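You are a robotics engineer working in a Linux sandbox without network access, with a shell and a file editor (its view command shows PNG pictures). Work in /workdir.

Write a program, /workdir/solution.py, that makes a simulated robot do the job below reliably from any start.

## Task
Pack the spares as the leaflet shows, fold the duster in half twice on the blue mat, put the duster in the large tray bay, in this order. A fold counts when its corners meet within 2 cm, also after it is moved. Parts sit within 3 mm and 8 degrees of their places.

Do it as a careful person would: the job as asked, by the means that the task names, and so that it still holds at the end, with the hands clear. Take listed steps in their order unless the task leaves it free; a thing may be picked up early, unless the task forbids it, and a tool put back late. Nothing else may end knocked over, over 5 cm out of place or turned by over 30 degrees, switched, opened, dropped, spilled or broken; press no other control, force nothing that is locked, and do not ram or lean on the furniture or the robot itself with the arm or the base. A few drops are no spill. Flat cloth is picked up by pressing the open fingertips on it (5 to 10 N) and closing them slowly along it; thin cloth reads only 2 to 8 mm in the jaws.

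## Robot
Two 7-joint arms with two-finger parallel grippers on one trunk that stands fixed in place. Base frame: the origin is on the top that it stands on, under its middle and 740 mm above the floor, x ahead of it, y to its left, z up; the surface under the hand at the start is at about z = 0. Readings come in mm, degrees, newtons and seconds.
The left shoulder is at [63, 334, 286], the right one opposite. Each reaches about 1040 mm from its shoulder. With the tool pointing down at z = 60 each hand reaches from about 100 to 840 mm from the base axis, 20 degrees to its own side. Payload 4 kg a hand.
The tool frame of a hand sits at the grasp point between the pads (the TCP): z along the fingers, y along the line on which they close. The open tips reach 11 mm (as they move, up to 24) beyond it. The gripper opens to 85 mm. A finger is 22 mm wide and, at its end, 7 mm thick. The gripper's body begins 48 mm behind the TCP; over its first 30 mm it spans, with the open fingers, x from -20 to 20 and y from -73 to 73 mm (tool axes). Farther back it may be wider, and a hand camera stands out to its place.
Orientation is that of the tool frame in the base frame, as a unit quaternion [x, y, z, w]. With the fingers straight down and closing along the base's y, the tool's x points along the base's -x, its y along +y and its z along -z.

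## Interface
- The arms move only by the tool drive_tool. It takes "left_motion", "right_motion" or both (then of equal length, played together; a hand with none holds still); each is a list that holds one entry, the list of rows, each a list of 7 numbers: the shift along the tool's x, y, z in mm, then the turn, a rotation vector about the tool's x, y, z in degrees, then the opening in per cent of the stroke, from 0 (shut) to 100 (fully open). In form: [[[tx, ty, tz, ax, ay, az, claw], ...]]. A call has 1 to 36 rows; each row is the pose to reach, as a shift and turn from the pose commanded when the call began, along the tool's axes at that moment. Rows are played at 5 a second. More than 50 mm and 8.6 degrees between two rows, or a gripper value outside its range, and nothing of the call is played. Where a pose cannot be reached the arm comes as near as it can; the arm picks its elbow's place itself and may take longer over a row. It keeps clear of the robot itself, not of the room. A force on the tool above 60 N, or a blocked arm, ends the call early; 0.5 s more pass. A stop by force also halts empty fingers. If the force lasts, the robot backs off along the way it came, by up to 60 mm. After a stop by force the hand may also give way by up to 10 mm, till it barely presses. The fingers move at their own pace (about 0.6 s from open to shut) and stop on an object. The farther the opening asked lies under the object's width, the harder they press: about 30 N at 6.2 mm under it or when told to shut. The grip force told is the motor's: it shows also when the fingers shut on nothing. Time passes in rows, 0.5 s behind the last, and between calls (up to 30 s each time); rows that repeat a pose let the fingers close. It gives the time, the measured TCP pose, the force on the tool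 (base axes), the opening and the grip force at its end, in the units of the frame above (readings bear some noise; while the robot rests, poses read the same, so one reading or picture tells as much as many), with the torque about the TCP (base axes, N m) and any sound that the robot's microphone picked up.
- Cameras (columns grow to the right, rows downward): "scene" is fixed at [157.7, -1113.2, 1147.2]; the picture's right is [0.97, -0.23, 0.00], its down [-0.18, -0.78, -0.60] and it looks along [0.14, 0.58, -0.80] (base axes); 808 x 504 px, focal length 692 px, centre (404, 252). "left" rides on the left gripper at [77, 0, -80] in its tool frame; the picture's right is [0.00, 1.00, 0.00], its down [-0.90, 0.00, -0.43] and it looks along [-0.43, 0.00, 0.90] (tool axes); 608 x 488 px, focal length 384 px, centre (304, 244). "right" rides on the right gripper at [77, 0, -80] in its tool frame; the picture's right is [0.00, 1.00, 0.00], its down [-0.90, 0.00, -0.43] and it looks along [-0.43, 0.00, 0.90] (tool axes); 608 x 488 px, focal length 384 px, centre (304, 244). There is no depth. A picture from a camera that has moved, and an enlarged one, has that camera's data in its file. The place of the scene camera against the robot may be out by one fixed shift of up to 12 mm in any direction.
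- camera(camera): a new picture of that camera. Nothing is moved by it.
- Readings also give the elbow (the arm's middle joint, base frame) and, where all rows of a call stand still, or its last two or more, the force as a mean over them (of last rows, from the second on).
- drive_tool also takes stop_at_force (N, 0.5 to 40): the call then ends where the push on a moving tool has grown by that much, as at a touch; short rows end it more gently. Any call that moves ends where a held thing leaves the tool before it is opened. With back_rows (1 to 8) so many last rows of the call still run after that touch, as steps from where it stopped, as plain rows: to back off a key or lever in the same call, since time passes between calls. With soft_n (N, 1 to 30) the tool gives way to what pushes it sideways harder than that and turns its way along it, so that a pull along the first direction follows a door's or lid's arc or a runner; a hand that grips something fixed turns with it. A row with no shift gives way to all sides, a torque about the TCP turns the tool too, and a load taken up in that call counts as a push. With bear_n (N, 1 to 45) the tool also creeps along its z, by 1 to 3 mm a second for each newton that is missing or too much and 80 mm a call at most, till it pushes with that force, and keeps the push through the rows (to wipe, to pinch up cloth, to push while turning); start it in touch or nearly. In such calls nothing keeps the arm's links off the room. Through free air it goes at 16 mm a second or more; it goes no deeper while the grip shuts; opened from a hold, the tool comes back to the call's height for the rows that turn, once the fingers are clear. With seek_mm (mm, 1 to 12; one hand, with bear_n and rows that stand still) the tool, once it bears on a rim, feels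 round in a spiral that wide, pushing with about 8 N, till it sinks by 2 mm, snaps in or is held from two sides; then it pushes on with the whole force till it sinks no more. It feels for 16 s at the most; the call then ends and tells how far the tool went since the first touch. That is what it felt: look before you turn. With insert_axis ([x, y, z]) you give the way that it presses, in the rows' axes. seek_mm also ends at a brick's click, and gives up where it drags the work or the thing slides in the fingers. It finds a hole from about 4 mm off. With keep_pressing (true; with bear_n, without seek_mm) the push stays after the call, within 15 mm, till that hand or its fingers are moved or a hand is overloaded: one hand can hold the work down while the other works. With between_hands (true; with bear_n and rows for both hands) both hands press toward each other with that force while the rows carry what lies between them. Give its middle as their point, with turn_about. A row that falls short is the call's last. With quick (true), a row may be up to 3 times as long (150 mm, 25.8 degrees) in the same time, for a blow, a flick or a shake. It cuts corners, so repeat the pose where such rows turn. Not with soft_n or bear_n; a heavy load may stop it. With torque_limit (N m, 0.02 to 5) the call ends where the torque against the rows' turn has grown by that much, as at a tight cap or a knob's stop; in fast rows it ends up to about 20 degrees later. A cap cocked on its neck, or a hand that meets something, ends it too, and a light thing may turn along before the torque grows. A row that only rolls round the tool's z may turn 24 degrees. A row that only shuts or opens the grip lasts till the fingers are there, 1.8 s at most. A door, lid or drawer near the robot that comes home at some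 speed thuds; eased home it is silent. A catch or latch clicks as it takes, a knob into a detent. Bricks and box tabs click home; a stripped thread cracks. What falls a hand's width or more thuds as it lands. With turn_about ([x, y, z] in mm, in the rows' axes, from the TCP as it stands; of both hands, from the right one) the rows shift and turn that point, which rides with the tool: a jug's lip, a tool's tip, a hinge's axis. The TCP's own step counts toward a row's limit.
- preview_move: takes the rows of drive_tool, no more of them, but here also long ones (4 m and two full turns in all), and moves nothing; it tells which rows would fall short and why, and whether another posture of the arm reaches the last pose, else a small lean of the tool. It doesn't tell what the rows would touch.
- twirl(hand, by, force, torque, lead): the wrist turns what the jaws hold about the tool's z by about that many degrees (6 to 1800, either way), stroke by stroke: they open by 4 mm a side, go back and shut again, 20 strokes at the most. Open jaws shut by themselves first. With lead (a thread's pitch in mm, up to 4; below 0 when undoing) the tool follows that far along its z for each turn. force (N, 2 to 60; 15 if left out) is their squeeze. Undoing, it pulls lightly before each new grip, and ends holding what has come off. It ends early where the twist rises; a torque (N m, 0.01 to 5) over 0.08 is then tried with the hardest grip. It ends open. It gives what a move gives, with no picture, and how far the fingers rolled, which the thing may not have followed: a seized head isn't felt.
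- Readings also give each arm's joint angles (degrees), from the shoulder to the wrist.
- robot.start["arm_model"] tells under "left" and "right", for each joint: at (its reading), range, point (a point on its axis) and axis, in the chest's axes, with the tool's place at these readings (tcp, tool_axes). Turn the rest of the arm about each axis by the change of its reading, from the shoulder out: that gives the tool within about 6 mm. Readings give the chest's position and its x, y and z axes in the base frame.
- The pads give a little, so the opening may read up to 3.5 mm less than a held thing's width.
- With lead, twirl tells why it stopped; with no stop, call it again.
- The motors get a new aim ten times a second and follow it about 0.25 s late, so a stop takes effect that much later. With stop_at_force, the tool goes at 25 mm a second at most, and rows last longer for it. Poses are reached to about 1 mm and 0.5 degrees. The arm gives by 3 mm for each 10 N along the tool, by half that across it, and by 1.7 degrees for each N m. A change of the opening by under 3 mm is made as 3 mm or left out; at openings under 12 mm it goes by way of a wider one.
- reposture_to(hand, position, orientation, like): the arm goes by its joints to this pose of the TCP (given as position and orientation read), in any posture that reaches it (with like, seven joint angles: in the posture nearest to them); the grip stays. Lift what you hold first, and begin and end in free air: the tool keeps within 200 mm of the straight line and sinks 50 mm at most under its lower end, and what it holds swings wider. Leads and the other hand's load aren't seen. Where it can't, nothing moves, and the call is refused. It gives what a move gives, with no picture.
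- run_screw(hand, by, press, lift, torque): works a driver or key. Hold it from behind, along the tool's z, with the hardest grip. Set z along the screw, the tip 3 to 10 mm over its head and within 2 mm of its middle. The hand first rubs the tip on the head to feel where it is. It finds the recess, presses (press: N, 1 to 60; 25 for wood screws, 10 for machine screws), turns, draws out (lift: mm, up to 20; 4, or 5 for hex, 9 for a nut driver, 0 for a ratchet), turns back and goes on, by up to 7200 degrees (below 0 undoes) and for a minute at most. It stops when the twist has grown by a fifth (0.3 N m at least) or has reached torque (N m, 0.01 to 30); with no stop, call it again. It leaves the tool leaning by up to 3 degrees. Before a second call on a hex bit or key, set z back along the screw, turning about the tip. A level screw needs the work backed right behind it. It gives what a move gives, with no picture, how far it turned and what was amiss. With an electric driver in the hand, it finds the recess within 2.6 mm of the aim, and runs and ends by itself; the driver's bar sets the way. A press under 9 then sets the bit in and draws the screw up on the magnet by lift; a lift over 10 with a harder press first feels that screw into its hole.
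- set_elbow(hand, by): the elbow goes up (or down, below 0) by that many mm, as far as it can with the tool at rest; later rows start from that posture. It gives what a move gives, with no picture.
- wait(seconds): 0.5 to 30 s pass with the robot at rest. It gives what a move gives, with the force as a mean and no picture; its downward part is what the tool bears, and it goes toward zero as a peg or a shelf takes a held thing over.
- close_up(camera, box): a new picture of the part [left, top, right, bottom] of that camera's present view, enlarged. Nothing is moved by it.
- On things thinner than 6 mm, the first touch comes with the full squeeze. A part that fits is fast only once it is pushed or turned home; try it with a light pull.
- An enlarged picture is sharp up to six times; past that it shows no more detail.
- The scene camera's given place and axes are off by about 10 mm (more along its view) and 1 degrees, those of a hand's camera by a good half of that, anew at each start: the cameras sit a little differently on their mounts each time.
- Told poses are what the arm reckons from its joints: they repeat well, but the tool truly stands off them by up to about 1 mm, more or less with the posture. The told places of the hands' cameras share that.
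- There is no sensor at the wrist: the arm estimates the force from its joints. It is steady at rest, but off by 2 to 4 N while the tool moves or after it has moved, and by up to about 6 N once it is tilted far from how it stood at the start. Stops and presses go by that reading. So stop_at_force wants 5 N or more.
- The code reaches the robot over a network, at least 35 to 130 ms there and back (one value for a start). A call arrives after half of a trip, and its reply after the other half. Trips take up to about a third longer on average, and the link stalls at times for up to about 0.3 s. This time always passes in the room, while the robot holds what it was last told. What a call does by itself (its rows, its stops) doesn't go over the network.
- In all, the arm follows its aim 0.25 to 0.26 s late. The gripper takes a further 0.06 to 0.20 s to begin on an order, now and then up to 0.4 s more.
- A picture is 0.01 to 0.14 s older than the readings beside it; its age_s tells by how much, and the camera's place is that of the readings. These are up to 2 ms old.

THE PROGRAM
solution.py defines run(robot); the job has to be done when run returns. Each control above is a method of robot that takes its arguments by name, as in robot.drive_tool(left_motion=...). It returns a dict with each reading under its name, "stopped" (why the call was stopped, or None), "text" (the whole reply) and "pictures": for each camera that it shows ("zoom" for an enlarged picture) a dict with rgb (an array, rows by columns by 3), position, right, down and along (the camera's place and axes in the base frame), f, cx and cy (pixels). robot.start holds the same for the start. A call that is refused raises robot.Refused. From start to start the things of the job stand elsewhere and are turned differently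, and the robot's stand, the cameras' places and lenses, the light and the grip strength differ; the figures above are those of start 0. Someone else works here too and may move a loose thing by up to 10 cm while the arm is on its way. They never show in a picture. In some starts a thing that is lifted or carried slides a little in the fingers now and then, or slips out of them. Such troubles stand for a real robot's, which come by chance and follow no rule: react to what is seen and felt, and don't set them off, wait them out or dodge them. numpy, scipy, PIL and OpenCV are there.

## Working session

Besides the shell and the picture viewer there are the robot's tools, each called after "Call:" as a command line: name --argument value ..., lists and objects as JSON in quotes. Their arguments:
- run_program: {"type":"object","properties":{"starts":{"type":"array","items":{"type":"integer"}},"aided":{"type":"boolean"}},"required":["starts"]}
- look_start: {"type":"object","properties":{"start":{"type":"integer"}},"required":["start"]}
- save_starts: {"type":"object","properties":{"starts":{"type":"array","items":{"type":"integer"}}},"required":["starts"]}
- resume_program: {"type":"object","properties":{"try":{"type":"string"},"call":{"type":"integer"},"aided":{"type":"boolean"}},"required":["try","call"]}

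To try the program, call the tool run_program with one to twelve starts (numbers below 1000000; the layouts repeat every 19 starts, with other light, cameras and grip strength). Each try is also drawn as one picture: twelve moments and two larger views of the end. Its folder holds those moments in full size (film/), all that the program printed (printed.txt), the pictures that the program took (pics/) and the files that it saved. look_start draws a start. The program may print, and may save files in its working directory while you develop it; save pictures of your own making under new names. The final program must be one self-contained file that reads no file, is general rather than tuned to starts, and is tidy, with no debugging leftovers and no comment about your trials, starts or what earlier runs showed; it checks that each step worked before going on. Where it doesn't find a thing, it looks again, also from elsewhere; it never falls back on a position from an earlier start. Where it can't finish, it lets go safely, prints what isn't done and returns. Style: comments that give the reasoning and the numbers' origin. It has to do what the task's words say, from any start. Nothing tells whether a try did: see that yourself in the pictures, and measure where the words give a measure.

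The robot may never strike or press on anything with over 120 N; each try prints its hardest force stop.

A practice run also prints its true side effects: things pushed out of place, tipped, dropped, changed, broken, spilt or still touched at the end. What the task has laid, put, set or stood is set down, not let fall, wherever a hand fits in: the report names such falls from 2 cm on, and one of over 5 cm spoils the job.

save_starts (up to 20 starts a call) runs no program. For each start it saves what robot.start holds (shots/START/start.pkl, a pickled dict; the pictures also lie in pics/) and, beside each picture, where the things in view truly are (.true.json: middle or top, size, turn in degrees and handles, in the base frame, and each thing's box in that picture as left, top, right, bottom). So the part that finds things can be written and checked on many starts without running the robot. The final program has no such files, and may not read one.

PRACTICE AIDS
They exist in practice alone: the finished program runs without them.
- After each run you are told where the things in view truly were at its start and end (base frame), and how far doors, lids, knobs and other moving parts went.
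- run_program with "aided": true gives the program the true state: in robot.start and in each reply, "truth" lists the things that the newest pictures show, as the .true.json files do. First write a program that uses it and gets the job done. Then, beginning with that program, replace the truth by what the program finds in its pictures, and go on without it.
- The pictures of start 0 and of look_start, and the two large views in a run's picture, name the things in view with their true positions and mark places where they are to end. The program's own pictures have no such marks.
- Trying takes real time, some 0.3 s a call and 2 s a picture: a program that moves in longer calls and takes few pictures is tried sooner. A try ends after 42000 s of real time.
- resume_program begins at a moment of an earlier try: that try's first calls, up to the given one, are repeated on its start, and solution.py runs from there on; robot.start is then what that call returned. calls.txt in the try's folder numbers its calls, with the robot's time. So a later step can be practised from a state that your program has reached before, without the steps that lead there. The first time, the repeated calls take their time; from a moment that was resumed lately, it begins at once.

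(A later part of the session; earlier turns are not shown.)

```bash
cd /workdir && sed -n 1,420p dev/src/g_fold.py
```

```text
# --------------------------------------------------------------------------- the duster

CLOTH_TOP = MAT_TOP + 2.0
# Mat coordinates that leave room for both hands between the trunk, the right arm's foot, the leaflet and the tray.
RIGHT_HEM, NEAR_HEM, FAR_HEM = 160.0, -65.0, 205.0
FOLDED = DUSTER / 2 + 3   # width across a fold: its two halves never lie quite flush
MEET = 20.0     # how near to each other the corners of a fold have to be
LIP = 15.0      # how high the top corner stands, from the crease that turning it over leaves
LAG = 9.0       # how far carrying the stack sets its top layer back; the next one goes half as far
LAYER = 0.85    # thickness of the cloth under a pressing finger
PINCH = 45.0    # opening from which flat cloth is gathered
INSET = 18.0    # from a corner to the middle of the fingers that hold it
OTHER = {"left": "right", "right": "left"}
ABREAST, WIDEST = 195.0, 285.0   # least and greatest distance of the hands side by side
PATIENCE = 7200.0                # seconds after which the duster is not begun again


class Folder:
    """Spreads the duster, folds it and lays it in the bay."""

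    def __init__(self, bench):
        self.bench, self.arms, self.mat = bench, bench.arms, bench.mat
        self.yaw = self.mat.yaw + 180   # jaws across the line between the hands, cameras toward the tray
        self.sure = []                  # places known to be the cloth's own corners
        self.used = []                  # places where it was last held
        self.repeats = 1                # how often in a row it was held there
        self.drawn = None               # the way that it was last drawn over the mat

    def late(self):
        """Whether this is the last attempt, which is carried through as well as it goes."""
        return self.arms.now["time_s"] > PATIENCE

    # ---- looking

    def view_of(self, hand, place, height):
        """The outline from right above `place`. The camera is tipped so that it shows above the fingers."""
        pose = Pose.looking(at_height(place, 0) - self.mat.u * height * np.tan(np.radians(13)),
                            height / np.cos(np.radians(13)), self.yaw, 13)
        view = self.bench.look(hand, pose)
        if hand == "left" and self.arms.now["left_joint angles"][2] < -50:   # its elbow is swinging out toward the wall
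            self.bench.park(hand)
        return Outline(view, CLOTH_TOP)

    def survey(self, place=None):
        """The whole outline, wherever the duster has got to."""
        mat = self.mat
        place = mat(0, 70) if place is None else place
        self.bench.park("right")
        for hand, place in (("left", place), ("left", mat(-120, 120)), ("right", mat(300, 0)), ("left", mat(20, 250))):
            if hand == "right":
                self.bench.park("left")
            outline = self.view_of(hand, place, 540)
            if outline.area and not outline.whole and np.hypot(*(outline.middle - place)[:2]) > 40:
                outline = self.view_of(hand, outline.middle, 560)
            if outline.area:
                return outline
            self.bench.park(hand)
        raise Trouble("the duster was not found")

    # ---- taking hold

    def reach(self, hand, tips, yaw, gap=0.0, way=None):
        """The pose with the fingertips at `tips`, leaning toward `way` as much as the arm needs. By
        default that is along the fingers' width, so that both of them touch."""
        if way is None:
            way = heading(yaw) * np.sign(heading(yaw) @ (SHOULDER[hand] - tips))
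        pose = Pose.of_tips(tips, yaw, 0 * UP, gap)
        for _ in range(3):
            pose = Pose.of_tips(tips, yaw, Pose(pose.place, yaw).eased(hand, way).lean, gap)
        return pose

    def strain(self, hand, grip):
        """How awkward a grip is, from 0 on; infinite if the hand would be too near the tray's walls or the leaflet."""
        (u, v), in_tray = self.mat.local(grip.place), self.bench.tray.local(grip.place)
        lean = np.linalg.norm(grip.lean)
        clear = u < 188 and v < (220 if u > -20 else 300) or hand == "right" and np.all(abs(in_tray - BAY_CENTRE) < (72, 58))
        if not clear or lean > 36 or np.hypot(*grip.place[:2]) < 80:
            return np.inf
        return lean / 100 + max(abs(grip.yaw - 110) - 60, 0) / 200

    def corner_grip(self, hand, outline, corner, toward, inset=INSET):
        """Jaws across the hem that runs from this corner toward the other hand, the outer finger off the cloth."""
        hem = unit(sum(corner.edges)) if corner.angle < 60 else max(corner.edges, key=lambda edge: edge @ toward)
        hem = hem if hem @ toward > 0.7 else toward
        frame = Frame(corner.place, bearing(hem))
        along, across = frame.local(outline.points).T
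        under = across[(abs(along - inset) < 8) & (abs(across) < 45)]
        side = np.sign(frame.v @ (outline.middle - corner.place))
        # 6 mm inside the hem; a tip that is narrower than the jaws is taken by its middle.
        if len(under) == 0:
            offset = 0.0
        elif np.ptp(under) > 6 and (abs(along - inset)[abs(across) < 45] < 2).sum() > 5 and np.ptp(under) < 34:
            offset = (under.max() + under.min()) / 2
        else:
            offset = side * (np.percentile(side * under, 15) + 6)
        yaw = bearing(hem if hand == "left" else -hem) + 180
        return self.reach(hand, frame(inset, offset, CLOTH_TOP), 135 + wrap(yaw - 135), PINCH)

    def holding(self, *hands):
        return all(self.arms.gripping(hand) for hand in hands)

    def pinch(self, grips):
        """Press the open fingertips on the cloth and shut them slowly. The force that the arm
        reckons may be some newtons off, so a hand that stays empty tries again with more."""
        arms, empty = self.arms, list(grips)
        if not arms.go(**{hand: grip.shifted(85 * UP) for hand, grip in grips.items()}):
            return False
        for force in (7, 10):
            arms.go(15.0, **{hand: [arms.aim[hand].but(place=grips[hand].place + 18 * UP), grips[hand].shifted(18 * UP)] for hand in empty})
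            for hand in 2 * empty:
                if arms.force(hand)[2] < force / 2:
                    arms.touch(hand, arms.aim[hand].place[2] - grips[hand].place[2] + 9)
            for _ in range(3):   # cloth that slides from under a finger ends the call, as if it had been dropped
                wide = max(map(arms.width, empty))
                if wide < 13 or arms.play({hand: [arms.aim[hand].but(gap=gap) for gap in closing(wide)] for hand in empty}, bear_n=force):
                    break
            log("  pinched", *[(h[0], round(arms.measured(h).place[2]), arms.width(h)) for h in grips])
            if not (empty := [hand for hand in grips if not self.holding(hand)]):
                return True
        return False

    def let_go(self, *hands, gap=36.0):
        self.arms.jaws(3, **{hand: gap for hand in hands})
        self.arms.lift(130, *hands, step=15.0)

    def ready(self):
        """Poses from which the hands can get to any grips side by side."""
        return {"left": Pose(self.mat(-80, 100, 220), self.yaw), "right": Pose(self.mat(160, 100, 220), self.yaw)}

    def abreast(self, us, path):
        """Poses that take the fingertips of the hands, each at its u, along a path of (v, z)."""
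        return {hand: [self.reach(hand, self.mat(u, v, z), self.yaw, way=-self.mat.v) for v, z in path] for hand, u in us.items()}

    def track(self, us, path, step=20.0):
        return self.arms.go(step, -self.mat.v, **self.abreast(us, path))

    def raising(self, grips, us, z):
        """Poses from two grips up to the height z over the mat's middle. The hands swing round each
        other, since on straight lines they could come too close."""
        starts = {hand: grip.shifted(60 * UP).but(gap=0.0) for hand, grip in grips.items()}
        ends = self.abreast(us, [(100, z)])
        rows = {hand: [starts[hand]] for hand in HANDS}
        for t in (0.25, 0.5, 0.75, 1.0):
            left, right = (starts[hand].toward(ends[hand][0], t) for hand in HANDS)
            line = right.place - left.place
            apart = unit(line) * max(us["right"] - us["left"] - np.linalg.norm(line), 0) / 2
            rows["left"].append(left.shifted(-apart).eased("left"))
            rows["right"].append(right.shifted(apart).eased("right"))
        return rows

    @staticmethod
    def stations(grips, beyond):
        """The hands' u that keep their distance, with `beyond` mm of cloth outside the right one."""
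        span = min(np.hypot(*(grips["right"].place - grips["left"].place)[:2]), WIDEST)
        return {"left": RIGHT_HEM - beyond - span, "right": RIGHT_HEM - beyond}

    # ---- spreading

    def rate(self, corner):
        return corner.clean + 0.2 * (corner.angle < 100) + 0.4 * corner.among(self.sure) - 0.3 * self.repeats * corner.among(self.used)

    def best_pair(self, outline):
        """The two places most likely to be the ends of one hem, and the grips for them; None if there are none."""
        plans, longest = [], DUSTER + 30 if outline.area > 0.6 * DUSTER ** 2 else np.inf   # opposite corners would halve it
        for left, right in outline.pairs():
            span = np.linalg.norm(right.place - left.place)
            toward = unit(right.place - left.place)
            # The arms can cross only a little. Two doubled corners would just keep the folds between them.
            if ABREAST + 2 * INSET < span < longest and toward[1] < 0.5 and max(left.clean, right.clean) > 0.55:
                # A grip creases the corner beside it. Once the duster is open, they are taken as far off as there is room for.
                inset = min((span - ABREAST) / 2, 2 * INSET if outline.area > 0.85 * DUSTER ** 2 else INSET)
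                grips = {"left": self.corner_grip("left", outline, left, toward, inset),
                         "right": self.corner_grip("right", outline, right, -toward, inset)}
                merit = self.rate(left) + self.rate(right) - sum(self.strain(*g) for g in grips.items())
                merit += (span < DUSTER + 15) * (0.3 + 0.5 * outline.straight(left.place, right.place))
                if outline.area > 0.85 * DUSTER ** 2:   # from the far side it is laid out best, with the fingers plumb
                    merit += 0.4 * (min(self.mat.local(c.place)[1] for c in (left, right)) > 130)
                plans.append((merit, (left, right), grips, inset + right.short))
        for merit, pair, grips, overhang in sorted((p for p in plans if p[0] > -np.inf), key=lambda plan: -plan[0])[:8]:
            up = self.raising(grips, self.stations(grips, overhang), 290)
            if self.arms.can({hand: [self.ready()[hand], grip.shifted(85 * UP), grip] + up[hand] for hand, grip in grips.items()}):
                log(" pair", merit, *[c.clean for c in pair], *[c.short for c in pair], *[self.mat.local(g.place) for g in grips.values()],
                    *[round(g.yaw) for g in grips.values()], np.linalg.norm(grips["right"].lean))
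                return pair, grips, overhang
            log(" cannot", merit, *[self.mat.local(g.place) for g in grips.values()])
        return None

    def lay_out(self, beyond, onward, stretch=False, flap=0.0):
        """Hang the duster from both hands and lay it out toward the far (1) or near (-1) side of the mat.
        It is held `beyond` mm from its right side, and `flap` mm farther in than at its hem."""
        mat, arms = self.mat, self.arms
        us = self.stations(arms.aim, beyond)
        arms.go(25.0, **self.raising(arms.aim, us, 290))
        if not self.holding(*HANDS):
            return self.go_on_singly()
        room = us["left"] - (us["right"] - WIDEST)
        if stretch and room > 15:
            # A stop at 5 N comes some 15 mm after the cloth is taut, as the arms give.
            arms.go(5.0, left=arms.aim["left"].shifted(-room * mat.u), stop_at_force=5)
            us["left"] = min(us["left"], mat.local(arms.aim["left"].place)[0] + 15)
            log("  taut", us["right"] - us["left"], arms.now["stopped"] and "stop", arms.force("left") @ mat.u)
        first, last = (NEAR_HEM - 22, FAR_HEM - 22) if onward > 0 else (FAR_HEM + 5, NEAR_HEM + 8)
        # Some 245 mm hang below the fingers. The hands go a little farther than that, so that it ends up taut.
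        for path, step in (([(first, 290), (first, 262 - flap)], 25.0), ([(last - (70 + flap) * onward, 70), (last - flap * onward, 12)], 15.0)):
            if not self.holding(*HANDS) or not self.track(us, path, step):
                return self.go_on_singly()
        log("  held", arms.width("left"), arms.width("right"))
        self.let_go(*HANDS)
        self.used = [mat(us["left"] - INSET, last + 15 * onward), mat(RIGHT_HEM, last + 15 * onward)]
        self.drawn = onward * mat.v

    def go_on_singly(self):
        """One of two hands has lost the duster: the other still has to lay it down."""
        hand = max(HANDS, key=self.arms.width)
        log("  singly", hand, self.arms.width(hand))
        self.let_go(OTHER[hand])
        self.bench.park(OTHER[hand])
        if self.holding(hand):
            self.trail(hand)
        self.let_go(hand)

    def hang_out(self, outline, turn_over, pair, grips, overhang):
        """Take it at two places and lay it out anew."""
        left, right = (corner.place for corner in pair)
        # It leaves the jaws cleanly only if it trails on the side where it lay when they took it. That matters
        # when these are surely its corners; if not, it is laid outward, where its next ones are best reached.
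        onward = -1 if np.cross(right - left, outline.middle - left)[2] > 0 else 1
        onward = -onward if turn_over else onward if min(map(self.rate, pair)) > 0.6 else 1
        log("  flip" if turn_over else "  same", onward)
        self.arms.go(**self.ready())
        self.repeats = self.repeats + 1 if all(c.among(self.used) for c in pair) else 1
        self.sure, self.used = [], [left, right]
        if self.pinch(grips):
            self.lay_out(overhang, onward, stretch=not outline.straight(left, right))
        else:
            self.let_go(*HANDS)

    def drag_out(self, outline):
        """Begin afresh: hang the duster from one hand, by its top layer and near one of its own corners.
        On the tray's smooth floor a pinch takes all layers, so from there it is only brought back, with those corners trailing."""
        plans, in_tray = [], np.all(abs(self.bench.tray.local(outline.middle)) < TRAY_HALF)
        for corner in outline.corners():
            inward = unit(sum(corner.edges))
            merit = self.rate(corner) + corner.among(self.sure)
            if in_tray and self.sure:
                merit = np.linalg.norm(corner.place - self.sure[0]) / 100
            for hand in HANDS:
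                for depth in (40, 70):
                    grip = self.reach(hand, corner.place + depth * inward, 135 + wrap(bearing(inward) - 45, 180), PINCH)
                    plans.append((merit - self.strain(hand, grip) - (hand == "right") - depth / 30, hand, grip, corner))
        for merit, hand, grip, corner in sorted(plans, key=lambda plan: -plan[0]):
            self.bench.park(OTHER[hand])
            if merit > -np.inf and self.arms.can({hand: [grip.shifted(85 * UP), grip]}):
                log(" drag", hand, self.mat.local(grip.place), grip.yaw)
                self.sure, self.used = [], [corner.place]
                if not (self.pinch({hand: grip}) and self.trail(hand, 270 if in_tray else 400)):
                    self.let_go(hand)
                return
        raise Trouble("the duster lies where it can't be picked up")

    def trail(self, hand, z=400):
        """Draw the duster out along the mat, from hanging at the height z. What trails farthest is a corner. Hung from that
        as well, it shows the next corners. True if it has been let go."""
        mat, arms = self.mat, self.arms
        start, end = (mat(130, 60, 365), mat(-140, 180, 40)) if hand == "left" else (mat(-90, 130, z), mat(150, 110, 40))
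        arms.lift(250 if hand == "left" else z, hand, step=25.0)
        for place, step in ((start, 25.0), (end, 20.0)):
            if self.holding(hand):
                arms.go(step, **{hand: Pose(place, self.yaw)})
        self.used, self.drawn = [], unit(at_height(end - start, 0))
        if hand == "right" or not self.holding(hand):
            return False
        outline = self.view_tail()
        tail = min(outline.corners() if outline.area else [], key=lambda c: c.place @ self.drawn, default=None)
        if tail is None:
            return False
        grip = self.corner_grip("right", outline, tail, unit(at_height(end - tail.place, 0)))
        log(" tail", mat.local(grip.place), grip.yaw, np.linalg.norm(grip.lean))
        if np.hypot(*(grip.place - end)[:2]) < ABREAST - 20 or self.strain("right", grip) == np.inf or not arms.can(
                {"right": [grip.shifted(85 * UP), grip]}):
            return False
        if not self.pinch({"right": grip}):
            self.let_go("right")
            return False
        self.lay_out(INSET, 1, stretch=True)
        self.sure = self.used[1:]
        return True

    def view_tail(self):
        return Outline(self.bench.look("right", Pose.looking(self.mat(20, 100), 420, self.yaw, 20)), CLOTH_TOP)

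    def lies_flat(self, outline, limit):
        """Its corners, if it lies open and nothing is amiss by `limit`."""
        quad = outline.quad(self.mat.yaw)
        short, bulge = outline.misfit(quad)
        log(" flat?", outline.area / DUSTER ** 2, lengths(quad), short, bulge, once=1)
        amiss = max(*short, bulge - 12, *abs(lengths(quad) - DUSTER - 1) - 3)
        return quad if outline.whole and outline.area > 0.88 * DUSTER ** 2 and amiss < limit else None

    def straighten(self, outline):
        """Of a duster that lies open but for its corners: get those out. Each mend has the shortfalls that it suits,
        for corners that are curled up and for others: working outward would only roll a tuck farther under."""
        for mend, curled, other in ((self.sweep_out, (15, 45), (0, 0)), (self.roll_out, (8, 45), (8, TUCK)),
                                    (self.untuck, (0, 0), (9, 21)), (self.roll_out, (9, 45), (9, TUCK))):
            if (quad := self.lies_flat(outline, 45)) is None:
                break
            faults = []
            for k, short in enumerate(outline.misfit(quad)[0]):
                least, most = curled if outline.curled(quad[k], short) else other
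                if least <= short < most:
                    faults.append((quad[k], outward(quad, k), short))
                elif mend == self.untuck and short < 9 and self.drawn is not None:   # the hem that was held may be tucked under as a whole
                    for j in (k ^ 1, 3 - k):
                        way, lack = unit(quad[k] - quad[j]), DUSTER + 1 - np.linalg.norm(quad[k] - quad[j])
                        if way @ self.drawn > 0.8 and 11 < lack < 30:
                            faults.append((quad[k] + 20 * unit(quad[j ^ 2] - quad[k]), way, max(lack, 14)))
            for fault in faults:
                mend(*fault, 1)
            outline = self.survey(quad.mean(axis=0)) if faults else outline
        return outline

    def part_tails(self, outline):
        """Doubled over, it trails two corners, one on the other, just where a finger has to press. Draw the
        upper one back; or, if that turns out to be the longer one, farther out. Gives the new outline."""
        tail = outline.farthest(-self.drawn)
        inward = unit(at_height(outline.middle - tail, 0))
        self.draw(tail + 68 * inward, 45 * inward, 2)
        outline = self.survey()
        if ((shorter := outline.farthest(-self.drawn)) - tail) @ inward > 12:
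            self.draw(shorter + 35 * inward, -75 * inward, 2)
            outline = self.survey()
        return outline

    def spread(self):
        """Lay the duster out again and again, each time by its best corners, until it lies flat.
        Gives its corners and outline, or None."""
        best, stale = 0.7, 2   # heaped or folded, it is first hung from one hand
        for rounds in range(12):
            outline = self.straighten(self.survey())
            # Each new grip creases it too, so a fault that stays is put up with in the end.
            if (quad := self.lies_flat(outline, 25 if self.late() else min(8 + 0.7 * rounds, 14))) is not None:
                return quad, outline
            open_part = outline.area / DUSTER ** 2
            if self.drawn is not None:   # what trails farthest lies farthest from the hands, and of a square that is a corner
                outline = self.part_tails(outline) if 0.33 < open_part < 0.6 else outline
                self.sure, self.drawn = self.sure + [outline.farthest(-self.drawn)], None
            best, stale = (open_part, 0) if open_part > best + 0.08 else (best, stale + 1)
            if stale < (5 if best > 0.8 and open_part > 0.55 else 2) and (plan := self.best_pair(outline)) is not None:
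                quad = self.lies_flat(outline, 45)   # turned over, a tuck becomes a curl, which a finger can reach
                self.hang_out(outline, quad is not None and outline.tucked(quad), *plan)
            else:
                self.drag_out(outline)
                best, stale = 0.0, 0
        return None

    # ---- smoothing

    def pressing(self, hand, place, yaw, layers, height):
        """The pose of the shut fingers at this height over where they would press that many layers flat."""
        in_tray = np.all(abs(self.bench.tray.local(place)) < TRAY_HALF)
        floor = TRAY_FLOOR if in_tray else MAT_TOP * (abs(self.mat.local(place)).max() < MAT_HALF + 6)
        lean = np.linalg.norm(self.reach(hand, at_height(place, floor), yaw, way=-self.mat.v).lean)
        touch = floor + LAYER * layers + 7 * np.sin(np.radians(lean))   # leaning, they touch with an edge
        return self.reach(hand, at_height(place, touch + height), yaw, way=-self.mat.v)

    def work(self, way, poses, step, *yaws):
        """With whichever hand can, and its jaws along `way` if it can: go through poses(hand, yaw), the first
        and last of which are in free air."""
        square = sorted((y for y in bearing(way) + (-90, 90, 270, 450) if -25 < y < 295), key=lambda y: abs(y - 130))
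        for hand in HANDS:
            for yaw in (*square, *yaws):
                rows = poses(hand, yaw)
                if self.strain(hand, rows[len(rows) // 2]) == np.inf or np.linalg.norm(rows[-2].lean) > 40:
                    continue
                self.bench.park(OTHER[hand])
                # On the near side the hand is under the other arm, and has to come out before it can rise.
                above, after = rows[0].shifted(45 * UP), rows[-1].shifted(45 * UP)
                out = after.shifted(max(70 - self.mat.local(after.place)[1], 0) * self.mat.v)
                if self.arms.can({hand: [above, rows[2], rows[-2], after, out]}):
                    self.arms.go(**{hand: [above, rows[0]]})
                    self.arms.go(step, -self.mat.v, **{hand: rows[1:]})
                    self.arms.go(**{hand: [after, out]})
                    return
        log("  no stroke")

    def stroke(self, origin, way, layers, path, step):
        """Take the shut fingers of either hand along a path of (distance from `origin` along `way`, height).
        The arm gives 3 mm at 10 N, so that a height of -1 presses lightly and one of -3 firmly."""
        path = (path[0][0], 25), *path, (path[-1][0], 25)
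        self.work(way, lambda hand, yaw: [self.pressing(hand, origin + d * way, yaw, layers, z) for d, z in path], step, self.yaw)

    def roll_out(self, corner, way, short, layers):
        """Pat toward a corner in low hops. The hops lift a dog-ear over, and the pats take out its crease.
        A plain stroke would not do: the cloth clings to the fingers and pleats ahead of them."""
        reach = max(2 * short + 15, 37)
        stops, hop = np.linspace(-reach, -4, int(reach / 12) + 1, retstep=True)
        path = [(d + ahead, z) for d in stops for ahead, z in ((0, 6), (0, 2), (0, -3), (0, -3), (0, 2.5), (hop / 2, 6))]
        self.stroke(corner, way, layers, path[:-1], 8.0)
        log("  rolled", short, snap=1)

    def pat(self, start, end, count, layers):
        """Press straight down at so many places from `start` to `end`."""
        stops = np.linspace(0, np.linalg.norm(end - start), count)
        self.stroke(start, unit(end - start), layers, [(d, z) for d in stops for z in (25, 8, -3, -3, 25)][1:-1], 20.0)
        log("  patted", snap=1)

    def smooth(self, pin, way, layers, above):
        """Hold the cloth down at `pin` with one finger and spread the other along `way`, that far `above` it.
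        5 mm above, it rolls out a hem that lies curled back; lower, it irons a fold."""
        path = [(14, 25), (14, 4), *((gap, -2) for gap in np.linspace(14, STROKE, 13)), (STROKE, -2), (STROKE, 25)]
        self.work(way, lambda hand, yaw: [astride(at_height(pin, MAT_TOP + LAYER * layers + z), way, yaw, gap, above) for gap, z in path], 11.0)
        log("  smoothed", snap=1)

    def sweep_out(self, corner, way, short, layers):
        """Roll out a large curl, which would rather push the whole duster along than open."""
        self.smooth(corner - max(2 * short + 30, 92) * way, way, layers, 5.0)

    def untuck(self, corner, way, short, layers):
```

```bash
cd /workdir && sed -n 420,708p dev/src/g_fold.py && cat dev/src/z_run.py
```

```text
    def untuck(self, corner, way, short, layers):
        """Press on a corner that is tucked under and draw it inward: its tip clings to what is below and comes
        out behind the fingers. Then step back onto the tip and draw it out to its place."""
        on, off = -0.9 * short - 7, -2.9 * short - 11
        self.stroke(corner, way, layers, [(on, 2), (on, -1), (on, -1), (off, -1), (off, -1), (off, 5), (off + short, 5),
                                          (off + short, -2), (off + short, -2), (-7, -1), (-7, -3), (-7, -3)], 4.0)
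        log("  untucked", short, snap=1)

    def draw(self, start, way, layers):
        """Move the top layer by one finger. The others stay, as the mat holds better than cloth on cloth."""
        by = np.linalg.norm(way)
        self.stroke(start, way / by, layers, [(0, 8), (0, 2), (0, -1), (0, -1), (by, -1), (by, -1)], 8.0)

    def corner(self, hand, quad, k):
        """A close look at the right (0) or left (1) open corner of a stack: where the top layer's corner
        is, and the one that shows farthest from it."""
        self.bench.park(OTHER[hand])
        frame = Frame(quad[k], bearing(outward(quad, k)) - 45)
        view = self.bench.look(hand, Pose.looking(frame(-50, -20) if k else frame(-38, -38), 230, self.yaw + 45 + 45 * k, 19))
        top, other = (frame(*p) for p in layers_at(view, frame))
        log("  corner", k, self.mat.local(quad[k]), self.mat.local(top), self.mat.local(other), snap=view)
        return top, other

    # ---- folding

    def midway(self, outline, quad, k):
        """The place on the open duster's midline that is 35 mm from its right (0) or left (1) side."""
        frame = Frame((quad[k] + quad[3 - k]) / 2 + 35 * unit(quad[1 - k] - quad[k]), bearing(quad[k] - quad[3 - k]))
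        x, y = frame.local(outline.points).T
        far, near = (np.median(x[(abs(y) < 25) & (side * x > 100)]) for side in (1, -1))
        # Half of what it lacks in length there is creased up at the hem that was last held.
        creased = 0 if self.drawn is None else round(self.drawn @ frame.u) * max(DUSTER + 1 - far + near, 0) / 2
        return frame((far + near + creased) / 2, 0, CLOTH_TOP)

    def fold_once(self, quad, outline):
        """Lift it by its midline, so that both halves hang equally long, and lay them toward the near side."""
        right, left = (self.midway(outline, quad, k) for k in (0, 1))
        yaw = 135 + wrap(bearing(right - left) + 45)
        self.arms.go(**self.ready())
        if self.pinch({"left": self.reach("left", left, yaw, PINCH), "right": self.reach("right", right, yaw, PINCH)}):
            us = self.stations(self.arms.aim, 28)
            self.arms.go(15.0, **self.raising(self.arms.aim, us, 166))
            self.track(us, [(FAR_HEM, 166)])
            # The hems are swept along the mat before they bear weight, so that none of them is left curled ahead.
            self.track(us, [(FAR_HEM - 5, 128), (160, 114), (115, 85), (70, 40), (35, 12)], 12.0)
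            log("  held", self.arms.width("left"), self.arms.width("right"))
        self.let_go(*HANDS, gap=34.0)

    def overlap(self, quad, bottoms):
        """Of the half-folded duster: its top layer's right and left corners, and how far each is from the one below
        it, to the right and outward. `bottoms` keeps where those have shown, as they may get covered."""
        hem, tops, lacks = Frame(quad[0], bearing(quad[0] - quad[1])), [], np.zeros((2, 2))
        for k in (0, 1):
            top, other = self.corner("left", quad, k)
            tops.append(top)
            if np.linalg.norm(other - top) > 3.5:   # less is only the hem's own thickness
                bottoms[k] = other
            if k in bottoms:
                lacks[k] = hem.local(bottoms[k]) - hem.local(top)
        for k in {0, 1} - set(bottoms):   # what lacks at one end stands over at the other
            lacks[k, 0] = 0.7 * lacks[1 - k, 0]
        return tops, lacks

    def even_up(self, quad, tops, lacks):
        """Draw the top layer straight, if that gains anything. Cloth can be pulled but not pushed, and it swings
        round like a sheet of paper: for each mm that a corner is pulled aside, the other one goes 1.2 mm outward."""
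        moves = np.transpose([(1, -0.1, 1, 1.2), (-1, 1.2, -1, -0.1)])   # of both corners, as the right or the left one is pulled
        pulls = nnls(moves, 0.9 * lacks.ravel())[0]   # a little less, since too much can't be undone
        k, hem = int(pulls.argmax()), Frame((0, 0), bearing(quad[0] - quad[1]))
        way = hem(*(moves @ pulls).reshape(2, 2)[k])
        if np.linalg.norm(way) < 5:
            return False
        self.draw(tops[k] - 28 * outward(quad, k), way, 2)
        log("  evened", k, hem.local(way), snap=1)
        return True

    def unfold(self, quad, tops):
        """Open the half-folded duster again: pinch the top layer alone, with both fingers inside its corners `tops`."""
        hem = Frame((quad[0] + quad[1]) / 2, bearing(quad[0] - quad[1]))
        grips = {hand: self.reach(hand, hem(u, np.clip(hem.local(top)[1], -35, 0) - 32, CLOTH_TOP + 2), 135 + wrap(hem.yaw + 45), PINCH)
                 for hand, u, top in zip(("right", "left"), (100, -100), tops)}
        if all(self.strain(*grip) < np.inf for grip in grips.items()):
            log(" unfold")
            self.arms.go(**self.ready())
            if self.pinch(grips):
                self.lay_out(35, 1, flap=20)
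            else:
                self.let_go(*HANDS)

    def take_edge(self, hand, edge, inward, yaw, layers, depths, draw=0.0, ease=0):
        """Take all layers at an edge, where a pinch would gather only the top one. One finger presses on them and
        draws the top layer inward by `draw`. Then the other comes down on the mat and shoves the edge up to the
        first. From the opening `ease` on they stop pressing, so that a thick arch is not crushed into pleats.
        Gives at which of the `depths` from the edge they are held, or None."""
        arms, high = self.arms, LAYER * layers

        def pose(inner, gap, level, z):   # the hand rolls so that the outer finger is on that level
            tips = at_height(edge, MAT_TOP + (high + level) / 2 + z) + (inner - max(gap, 8) / 2) * inward
            return Pose.of_tips(tips, yaw, np.degrees((high - level) / (max(gap, 14) + 7)) * inward, gap)
        # The outer finger starts 10 mm off the edge, and is 20 thick at the height of the tray's rim.
        if self.bench.tray.local(edge)[0] > -TRAY_HALF[0] - 34:
            return None
        self.bench.park(OTHER[hand])
        for depth in depths:   # enough for the layers to arch up between the fingers
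            wide = min(depth + 10, STROKE)
            down = [pose(depth - draw, wide - draw, 5 * (draw > 0), z) for z in (60, 10, 3, -1, -1)]
            shut = [pose(depth, gap, 0, -1.8) for gap in (wide, *closing(wide))]
            if not arms.can({hand: [down[0], down[-1], shut[-1]]}):
                log("  no take")
                return None
            arms.go(**{hand: down[0]})
            arms.go(8.0, **{hand: down[1:]})
            if draw > 0:
                arms.go(**{hand: [pose(depth - d, wide - d, 5, -1) for d in (*np.arange(draw, 3, -4), 0, 0)]})
            if ease:
                arms.play({hand: [p for p in shut if p.gap >= ease + 3] + [pose(depth, ease, 0, -1.8)] * 2}, bear_n=10)
                log("  arched", snap=1)
                arms.play({hand: [pose(depth - (ease - max(gap, 8)) / 2, gap, 0, z) for gap, z in easing(ease)]})
            else:
                arms.play({hand: shut}, bear_n=10)
            arms.go(3.0, **{hand: [arms.aim[hand].but(gap=0.0).shifted(4 * UP)] * 5})
            log("  taken", depth, draw, arms.width(hand), snap=1)
            # The top layer alone, doubled, reads 2 mm. A kink that stands across the jaws keeps them from the inner layers.
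            if 2.2 < arms.width(hand) < (99 if ease or depth == depths[-1] else 7.5):
                return depth
            arms.go(**{hand: [pose(depth, gap, 0, 0) for gap in (14, 25, 40, 55, wide)]})
            arms.lift(110, hand)
            draw = 0.0
        return None

    def fold_twice(self, outline, quad, shift):
        """Turn the right end over onto the left one like a page. The top layer's corners lie `shift` to the
        right of the bottom one's. False if it wasn't got hold of."""
        arms, share = self.arms, 0.63   # held nearer the open side, which would otherwise trail behind
        start, end = quad[:2] + (1 - share) * DUSTER / 2 * np.cross(unit(quad[0] - quad[1]), UP)
        along = unit(end - start)
        start, yaw = outline.edge(start, along), self.yaw - 90 + wrap(bearing(along) - self.yaw)
        if (depth := self.take_edge("left", start, along, yaw, 2, (61, 74), max(19 + share * shift, 0))) is None:
            return False
        held, hinge = arms.aim["left"].but(gap=0.0), at_height((start + end) / 2, 0)
        radius = (end - start) @ along / 2 - depth + 15   # the arch that is held takes that much with it
        # The fingers lean over with the page as far as the trunk lets them, so that the hem flops outward when they open.
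        for lean in (35, 20, 5):
            arc = [Pose.of_tips(hinge - radius * np.cos(np.pi * t) * along + (8 + 10 * t + 0.8 * radius * np.sin(np.pi * t)) * UP,
                                yaw, -lean * t * along, 0.0) for t in np.linspace(0, 1, 9)[2:]]
            out = arc[-1].but(lean=-lean / 2 * along, gap=24.0)
            away = [out.shifted(45 * along + 2 * UP), out.shifted(50 * along + 60 * UP)]
            if arms.can({"left": [arc[-1].but(gap=24.0), *away]}):
                break
        arms.go(8.0, left=[held.shifted(3 * along + 15 * UP), held.shifted(18 * along + 40 * UP)])
        arms.go(12.0, left=arc)
        arms.jaws(2, left=24.0)
        arms.go(6.0, left=away)
        log("  turned", lean, snap=1)
        for t in (0.62, 0.88):
            self.smooth(t * quad[1] + (1 - t) * quad[2] - (92 if depth < 70 else 118) * along, along, 4, 5.0)
        return True

    def match_page(self, quad, hem):
        """Draw the turned page to where the carrying will set its corners back onto the two below them,
        which are at the origin of `hem`. True if they have come near enough."""
        for rounds in range(3):
            top, other = hem.local(self.corner("left", quad, 1))
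            pull = np.clip(top, (-LAG - 3, 0), (-LAG, 4)) - top
            pull[0] = max(pull[0], -2 * LAG - other[0])   # the next layer comes along, and must not stand out too far
            if rounds == 2 or np.linalg.norm(pull) < 5:
                break
            if top[0] > 30:   # its hem still lies curled back
                self.sweep_out(0.9 * quad[1] + 0.1 * quad[2], -hem.u, top[0] / 2, 4)
            else:   # the finger goes ahead of the corner, so that this is pulled and not pushed
                ahead = 27 + 45 * np.maximum(unit(pull) * (1, -1), 0)
                self.draw(hem(*top + ahead * (1, -1)), pull[0] * hem.u + 0.7 * pull[1] * hem.v, 4)
                log("  drawn", pull, snap=1)
        self.sure = [hem(*top)]
        log(" APART left", np.linalg.norm(top + (LAG, 0)), np.linalg.norm(other + (LAG / 2, 0)), snap=1)
        return np.linalg.norm(top + (LAG, 0)) < 12 and np.linalg.norm(other + (LAG / 2, 0)) < 16

    def thickness(self, hem, depths=(11, 17, 36)):
        """How thick the stack is at its open corner: where the shut fingers come to rest there, against the bare mat."""
        arms, way, heights = self.arms, unit(hem.v - hem.u), []
        for place in (hem(-50, -10), *(hem.centre - (depth - 7) * way for depth in depths)):
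            press = [self.pressing("left", place, 135 + wrap(bearing(way) - 45, 180), 4 * bool(heights), z) for z in (35, 14, 6, 1, -4, -4, -4)]
            arms.go(left=[arms.aim["left"].but(place=at_height(arms.aim["left"].place, max(arms.aim["left"].place[2], 70))), *press])
            heights.append(arms.measured("left").place[2])
            log("   press", heights[-1], arms.force("left"), press[-1].yaw, press[-1].lean)
        arms.lift(110, "left")
        log("  felt", self.mat.local(hem.centre), np.array(heights[1:]) - heights[0], snap=1)

    def measure(self, hand, place, height=330, length=FOLDED):
        """Outline and corners of the folded duster, the open right and left ones first; no corners unless
        it is about half its width by this length. A pleat may take 30 mm off a side and do no harm."""
        self.bench.park(OTHER[hand])
        outline = self.view_of(hand, place, height)
        if not outline.area:
            return outline, None
        quad = outline.quad(self.mat.yaw)
        log(" measure", lengths(quad), *outline.misfit(quad), outline.whole, snap=1)
        return outline, quad if np.all(abs(lengths(quad) - (length, FOLDED) * 2) < 33) else None

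    def fold(self):
        """Spread it and fold it twice. True if it is fit to be put away."""
        if (flat := self.spread()) is None:
            return False
        self.fold_once(*flat)
        self.sure, self.used, self.drawn = [], [], None
        bottoms = {}
        for rounds in range(5):
            outline, quad = self.measure("left", self.mat(30, 95), 500, DUSTER + 6)
            if quad is None:
                break
            tops, lacks = self.overlap(quad, bottoms)
            log(" HALF", lacks.ravel())
            if rounds < 2 and self.even_up(quad, tops, lacks):
                continue
            askew = np.linalg.norm(lacks, axis=1).max() > MEET or abs(lengths(quad) - (DUSTER + 6, FOLDED) * 2).max() > 18
            if askew and not self.late():
                self.unfold(quad, tops)
                break
            if self.fold_twice(outline, quad, -lacks[0, 0]):
                hem = Frame(tops[1], bearing(quad[0] - quad[1]))
                hem = Frame(hem(*lacks[1] / 2), hem.yaw)
                good = self.match_page(quad, hem)
                self.thickness(hem)
                return good or self.late()
        return False

    # ---- putting away

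    def stow(self):
        """Take it by the second fold, which leaves its corners untouched, and lay it in the bay.
        False if it wasn't got hold of."""
        arms, tray = self.arms, self.bench.tray
        for _ in range(2):
            outline, quad = self.measure("left", self.mat(-45, 110))
            if quad is None:
                return False
            ahead = unit(quad[0] + quad[3] - quad[1] - quad[2])
            edge = outline.edge((quad[0] + quad[3]) / 2, -ahead)
            # A deep grip keeps the layers nearly as they lie, where a shallow one draws the upper ones back by 20 mm.
            if depth := self.take_edge("right", edge, -ahead, 135 + wrap(bearing(ahead) - 45), 4, (77, 77, 67), ease=27):
                break
        else:
            return False

        def pose(place, z, way, lean=20, gap=0.0):   # the fingers point back to the cloth that trails from them
            return Pose.of_tips(at_height(place, z), 135 + wrap(bearing(way) - 45), -lean * way, gap)
        start = edge - (depth - 4) * ahead
        gate = tray(-175, -35)
        way = unit(at_height(gate - start - 25 * ahead, 0))
        arms.go(10.0, right=[pose(start + 3 * ahead, 18, ahead, 15), pose(start + 25 * ahead, 40, unit(ahead + way))])
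        arms.go(15.0, right=[pose(start + 25 * ahead + 50 * way, 45, way), pose(gate - 30 * way, 50, way), pose(gate, 60, unit(way + tray.u))])
        log("  gate", arms.width("right"), snap=1)
        path = ((-110, 62, 20), (-55, 56, 20), (-10, 32, 20), (32, 12, 15))
        arms.go(12.0, right=[pose(tray(u, -64), z, tray.u, lean) for u, z, lean in path])
        log("  landed", arms.width("right"), snap=1)
        arms.jaws(3, right=40.0)
        arms.lift(120, "right")
        log("  opened", snap=1)
        self.pat(tray(12, -64), tray(47, -64), 3, 6)
        return True

    def lies_in_bay(self):
        """Whether all of it lies within the bay's walls, with the corners that show together."""
        tray = self.bench.tray
        outline, quad = self.measure("right", tray(*BAY_CENTRE))
        if quad is None:
            return False
        top, other = self.corner("right", quad, 1)
        self.sure = [top]
        at_rim = tray.local(outline.view.hit(outline.view.project(outline.points), TRAY_RIM))
        apart = max(np.linalg.norm((top - p)[:2]) for p in (other, quad[1]))
        log(" APART right", np.linalg.norm(top - other), np.linalg.norm((top - quad[1])[:2]), (abs(at_rim - BAY_CENTRE) - BAY_HALF).max(), snap=1)
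        return np.all(abs(at_rim - BAY_CENTRE) < BAY_HALF) and np.hypot(apart, LIP) < MEET


def astride(pin, way, yaw, gap, above):
    """The pose with the outside of one fingertip at `pin`, and the other finger along `way`, that far `above` it."""
    lean = np.arcsin(above / (gap + 7))
    return Pose.of_tips(pin + (gap / 2 + 7) * (np.cos(lean) * way + np.sin(lean) * UP), yaw, np.degrees(lean) * way, gap)


def closing(wide):
    """Openings for a slow pinch. Under 12 mm each step would go by way of a wider one, so the last stretch is one step."""
    return [wide, wide, wide, *np.arange(wide - 4, 12.5, -4), 0, 0, 0]


def easing(gap):
    """Openings and rises by which pressing fingers come off the mat and shut on the ridge between them."""
    return (gap, 1), (gap, 3), (gap - 4, 4), ((gap + 9) / 2, 5), (13, 5), (0, 5), (0, 5), (0, 5)


# --------------------------------------------------------------------------- the job

def log(*words, show=False, snap=0, once=0):
    pass


def fold_and_stow(bench, packer):
    """Begin again from the open duster until it lies in the bay with its corners together. How the lower
    layers come to lie can't be corrected once they are stacked."""
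    folder, mishaps = Folder(bench), 0
    while mishaps < 4:
        try:
            if folder.fold():
                packer.pack_all()   # also finds the tray anew
                if folder.stow() and folder.lies_in_bay():
                    return
            print("The duster is not folded neatly enough.")
        except (Trouble, bench.robot.Refused, cv2.error, ValueError) as trouble:   # the last two: an outline too odd to be fitted
            print(f"An attempt at the duster broke off: {trouble}.")
            mishaps += 1
            clear_hands(bench)
        log(" REDO", round(bench.arms.now["time_s"]))
        if folder.late():
            break
    raise Trouble("it does not lie in the bay with its corners together")


def clear_hands(bench):
    """Set down whatever a hand still holds, and take both out of the way."""
    arms = bench.arms
    for hand in HANDS:
        if arms.gripping(hand):
            arms.touch(hand, max(arms.aim[hand].place[2] - 30, 1), 6)
            arms.jaws(3, **{hand: min(arms.width(hand) + 20, STROKE)})
        arms.lift(HOVER, hand)
    for hand in HANDS:
        bench.park(hand)


def run(robot):
    bench = Bench(robot)
    packer = Packer(bench)
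    undone = "the spares are not packed, and the duster is not folded or put away"
    try:
        bench.get_bearings()
        packer.survey()
        packer.pack_all()
        undone = "the duster is not folded and put away"
        fold_and_stow(bench, packer)
        undone = "the spares are not all in place"
        if wrong := packer.misplaced():
            raise Trouble(f"the {wrong[0].name} has left its holder")
        print("Done: the spares are packed, and the folded duster lies in the bay.")
    except (Trouble, robot.Refused) as trouble:
        print(f"Not done: {undone} ({trouble}).")
    clear_hands(bench)
```

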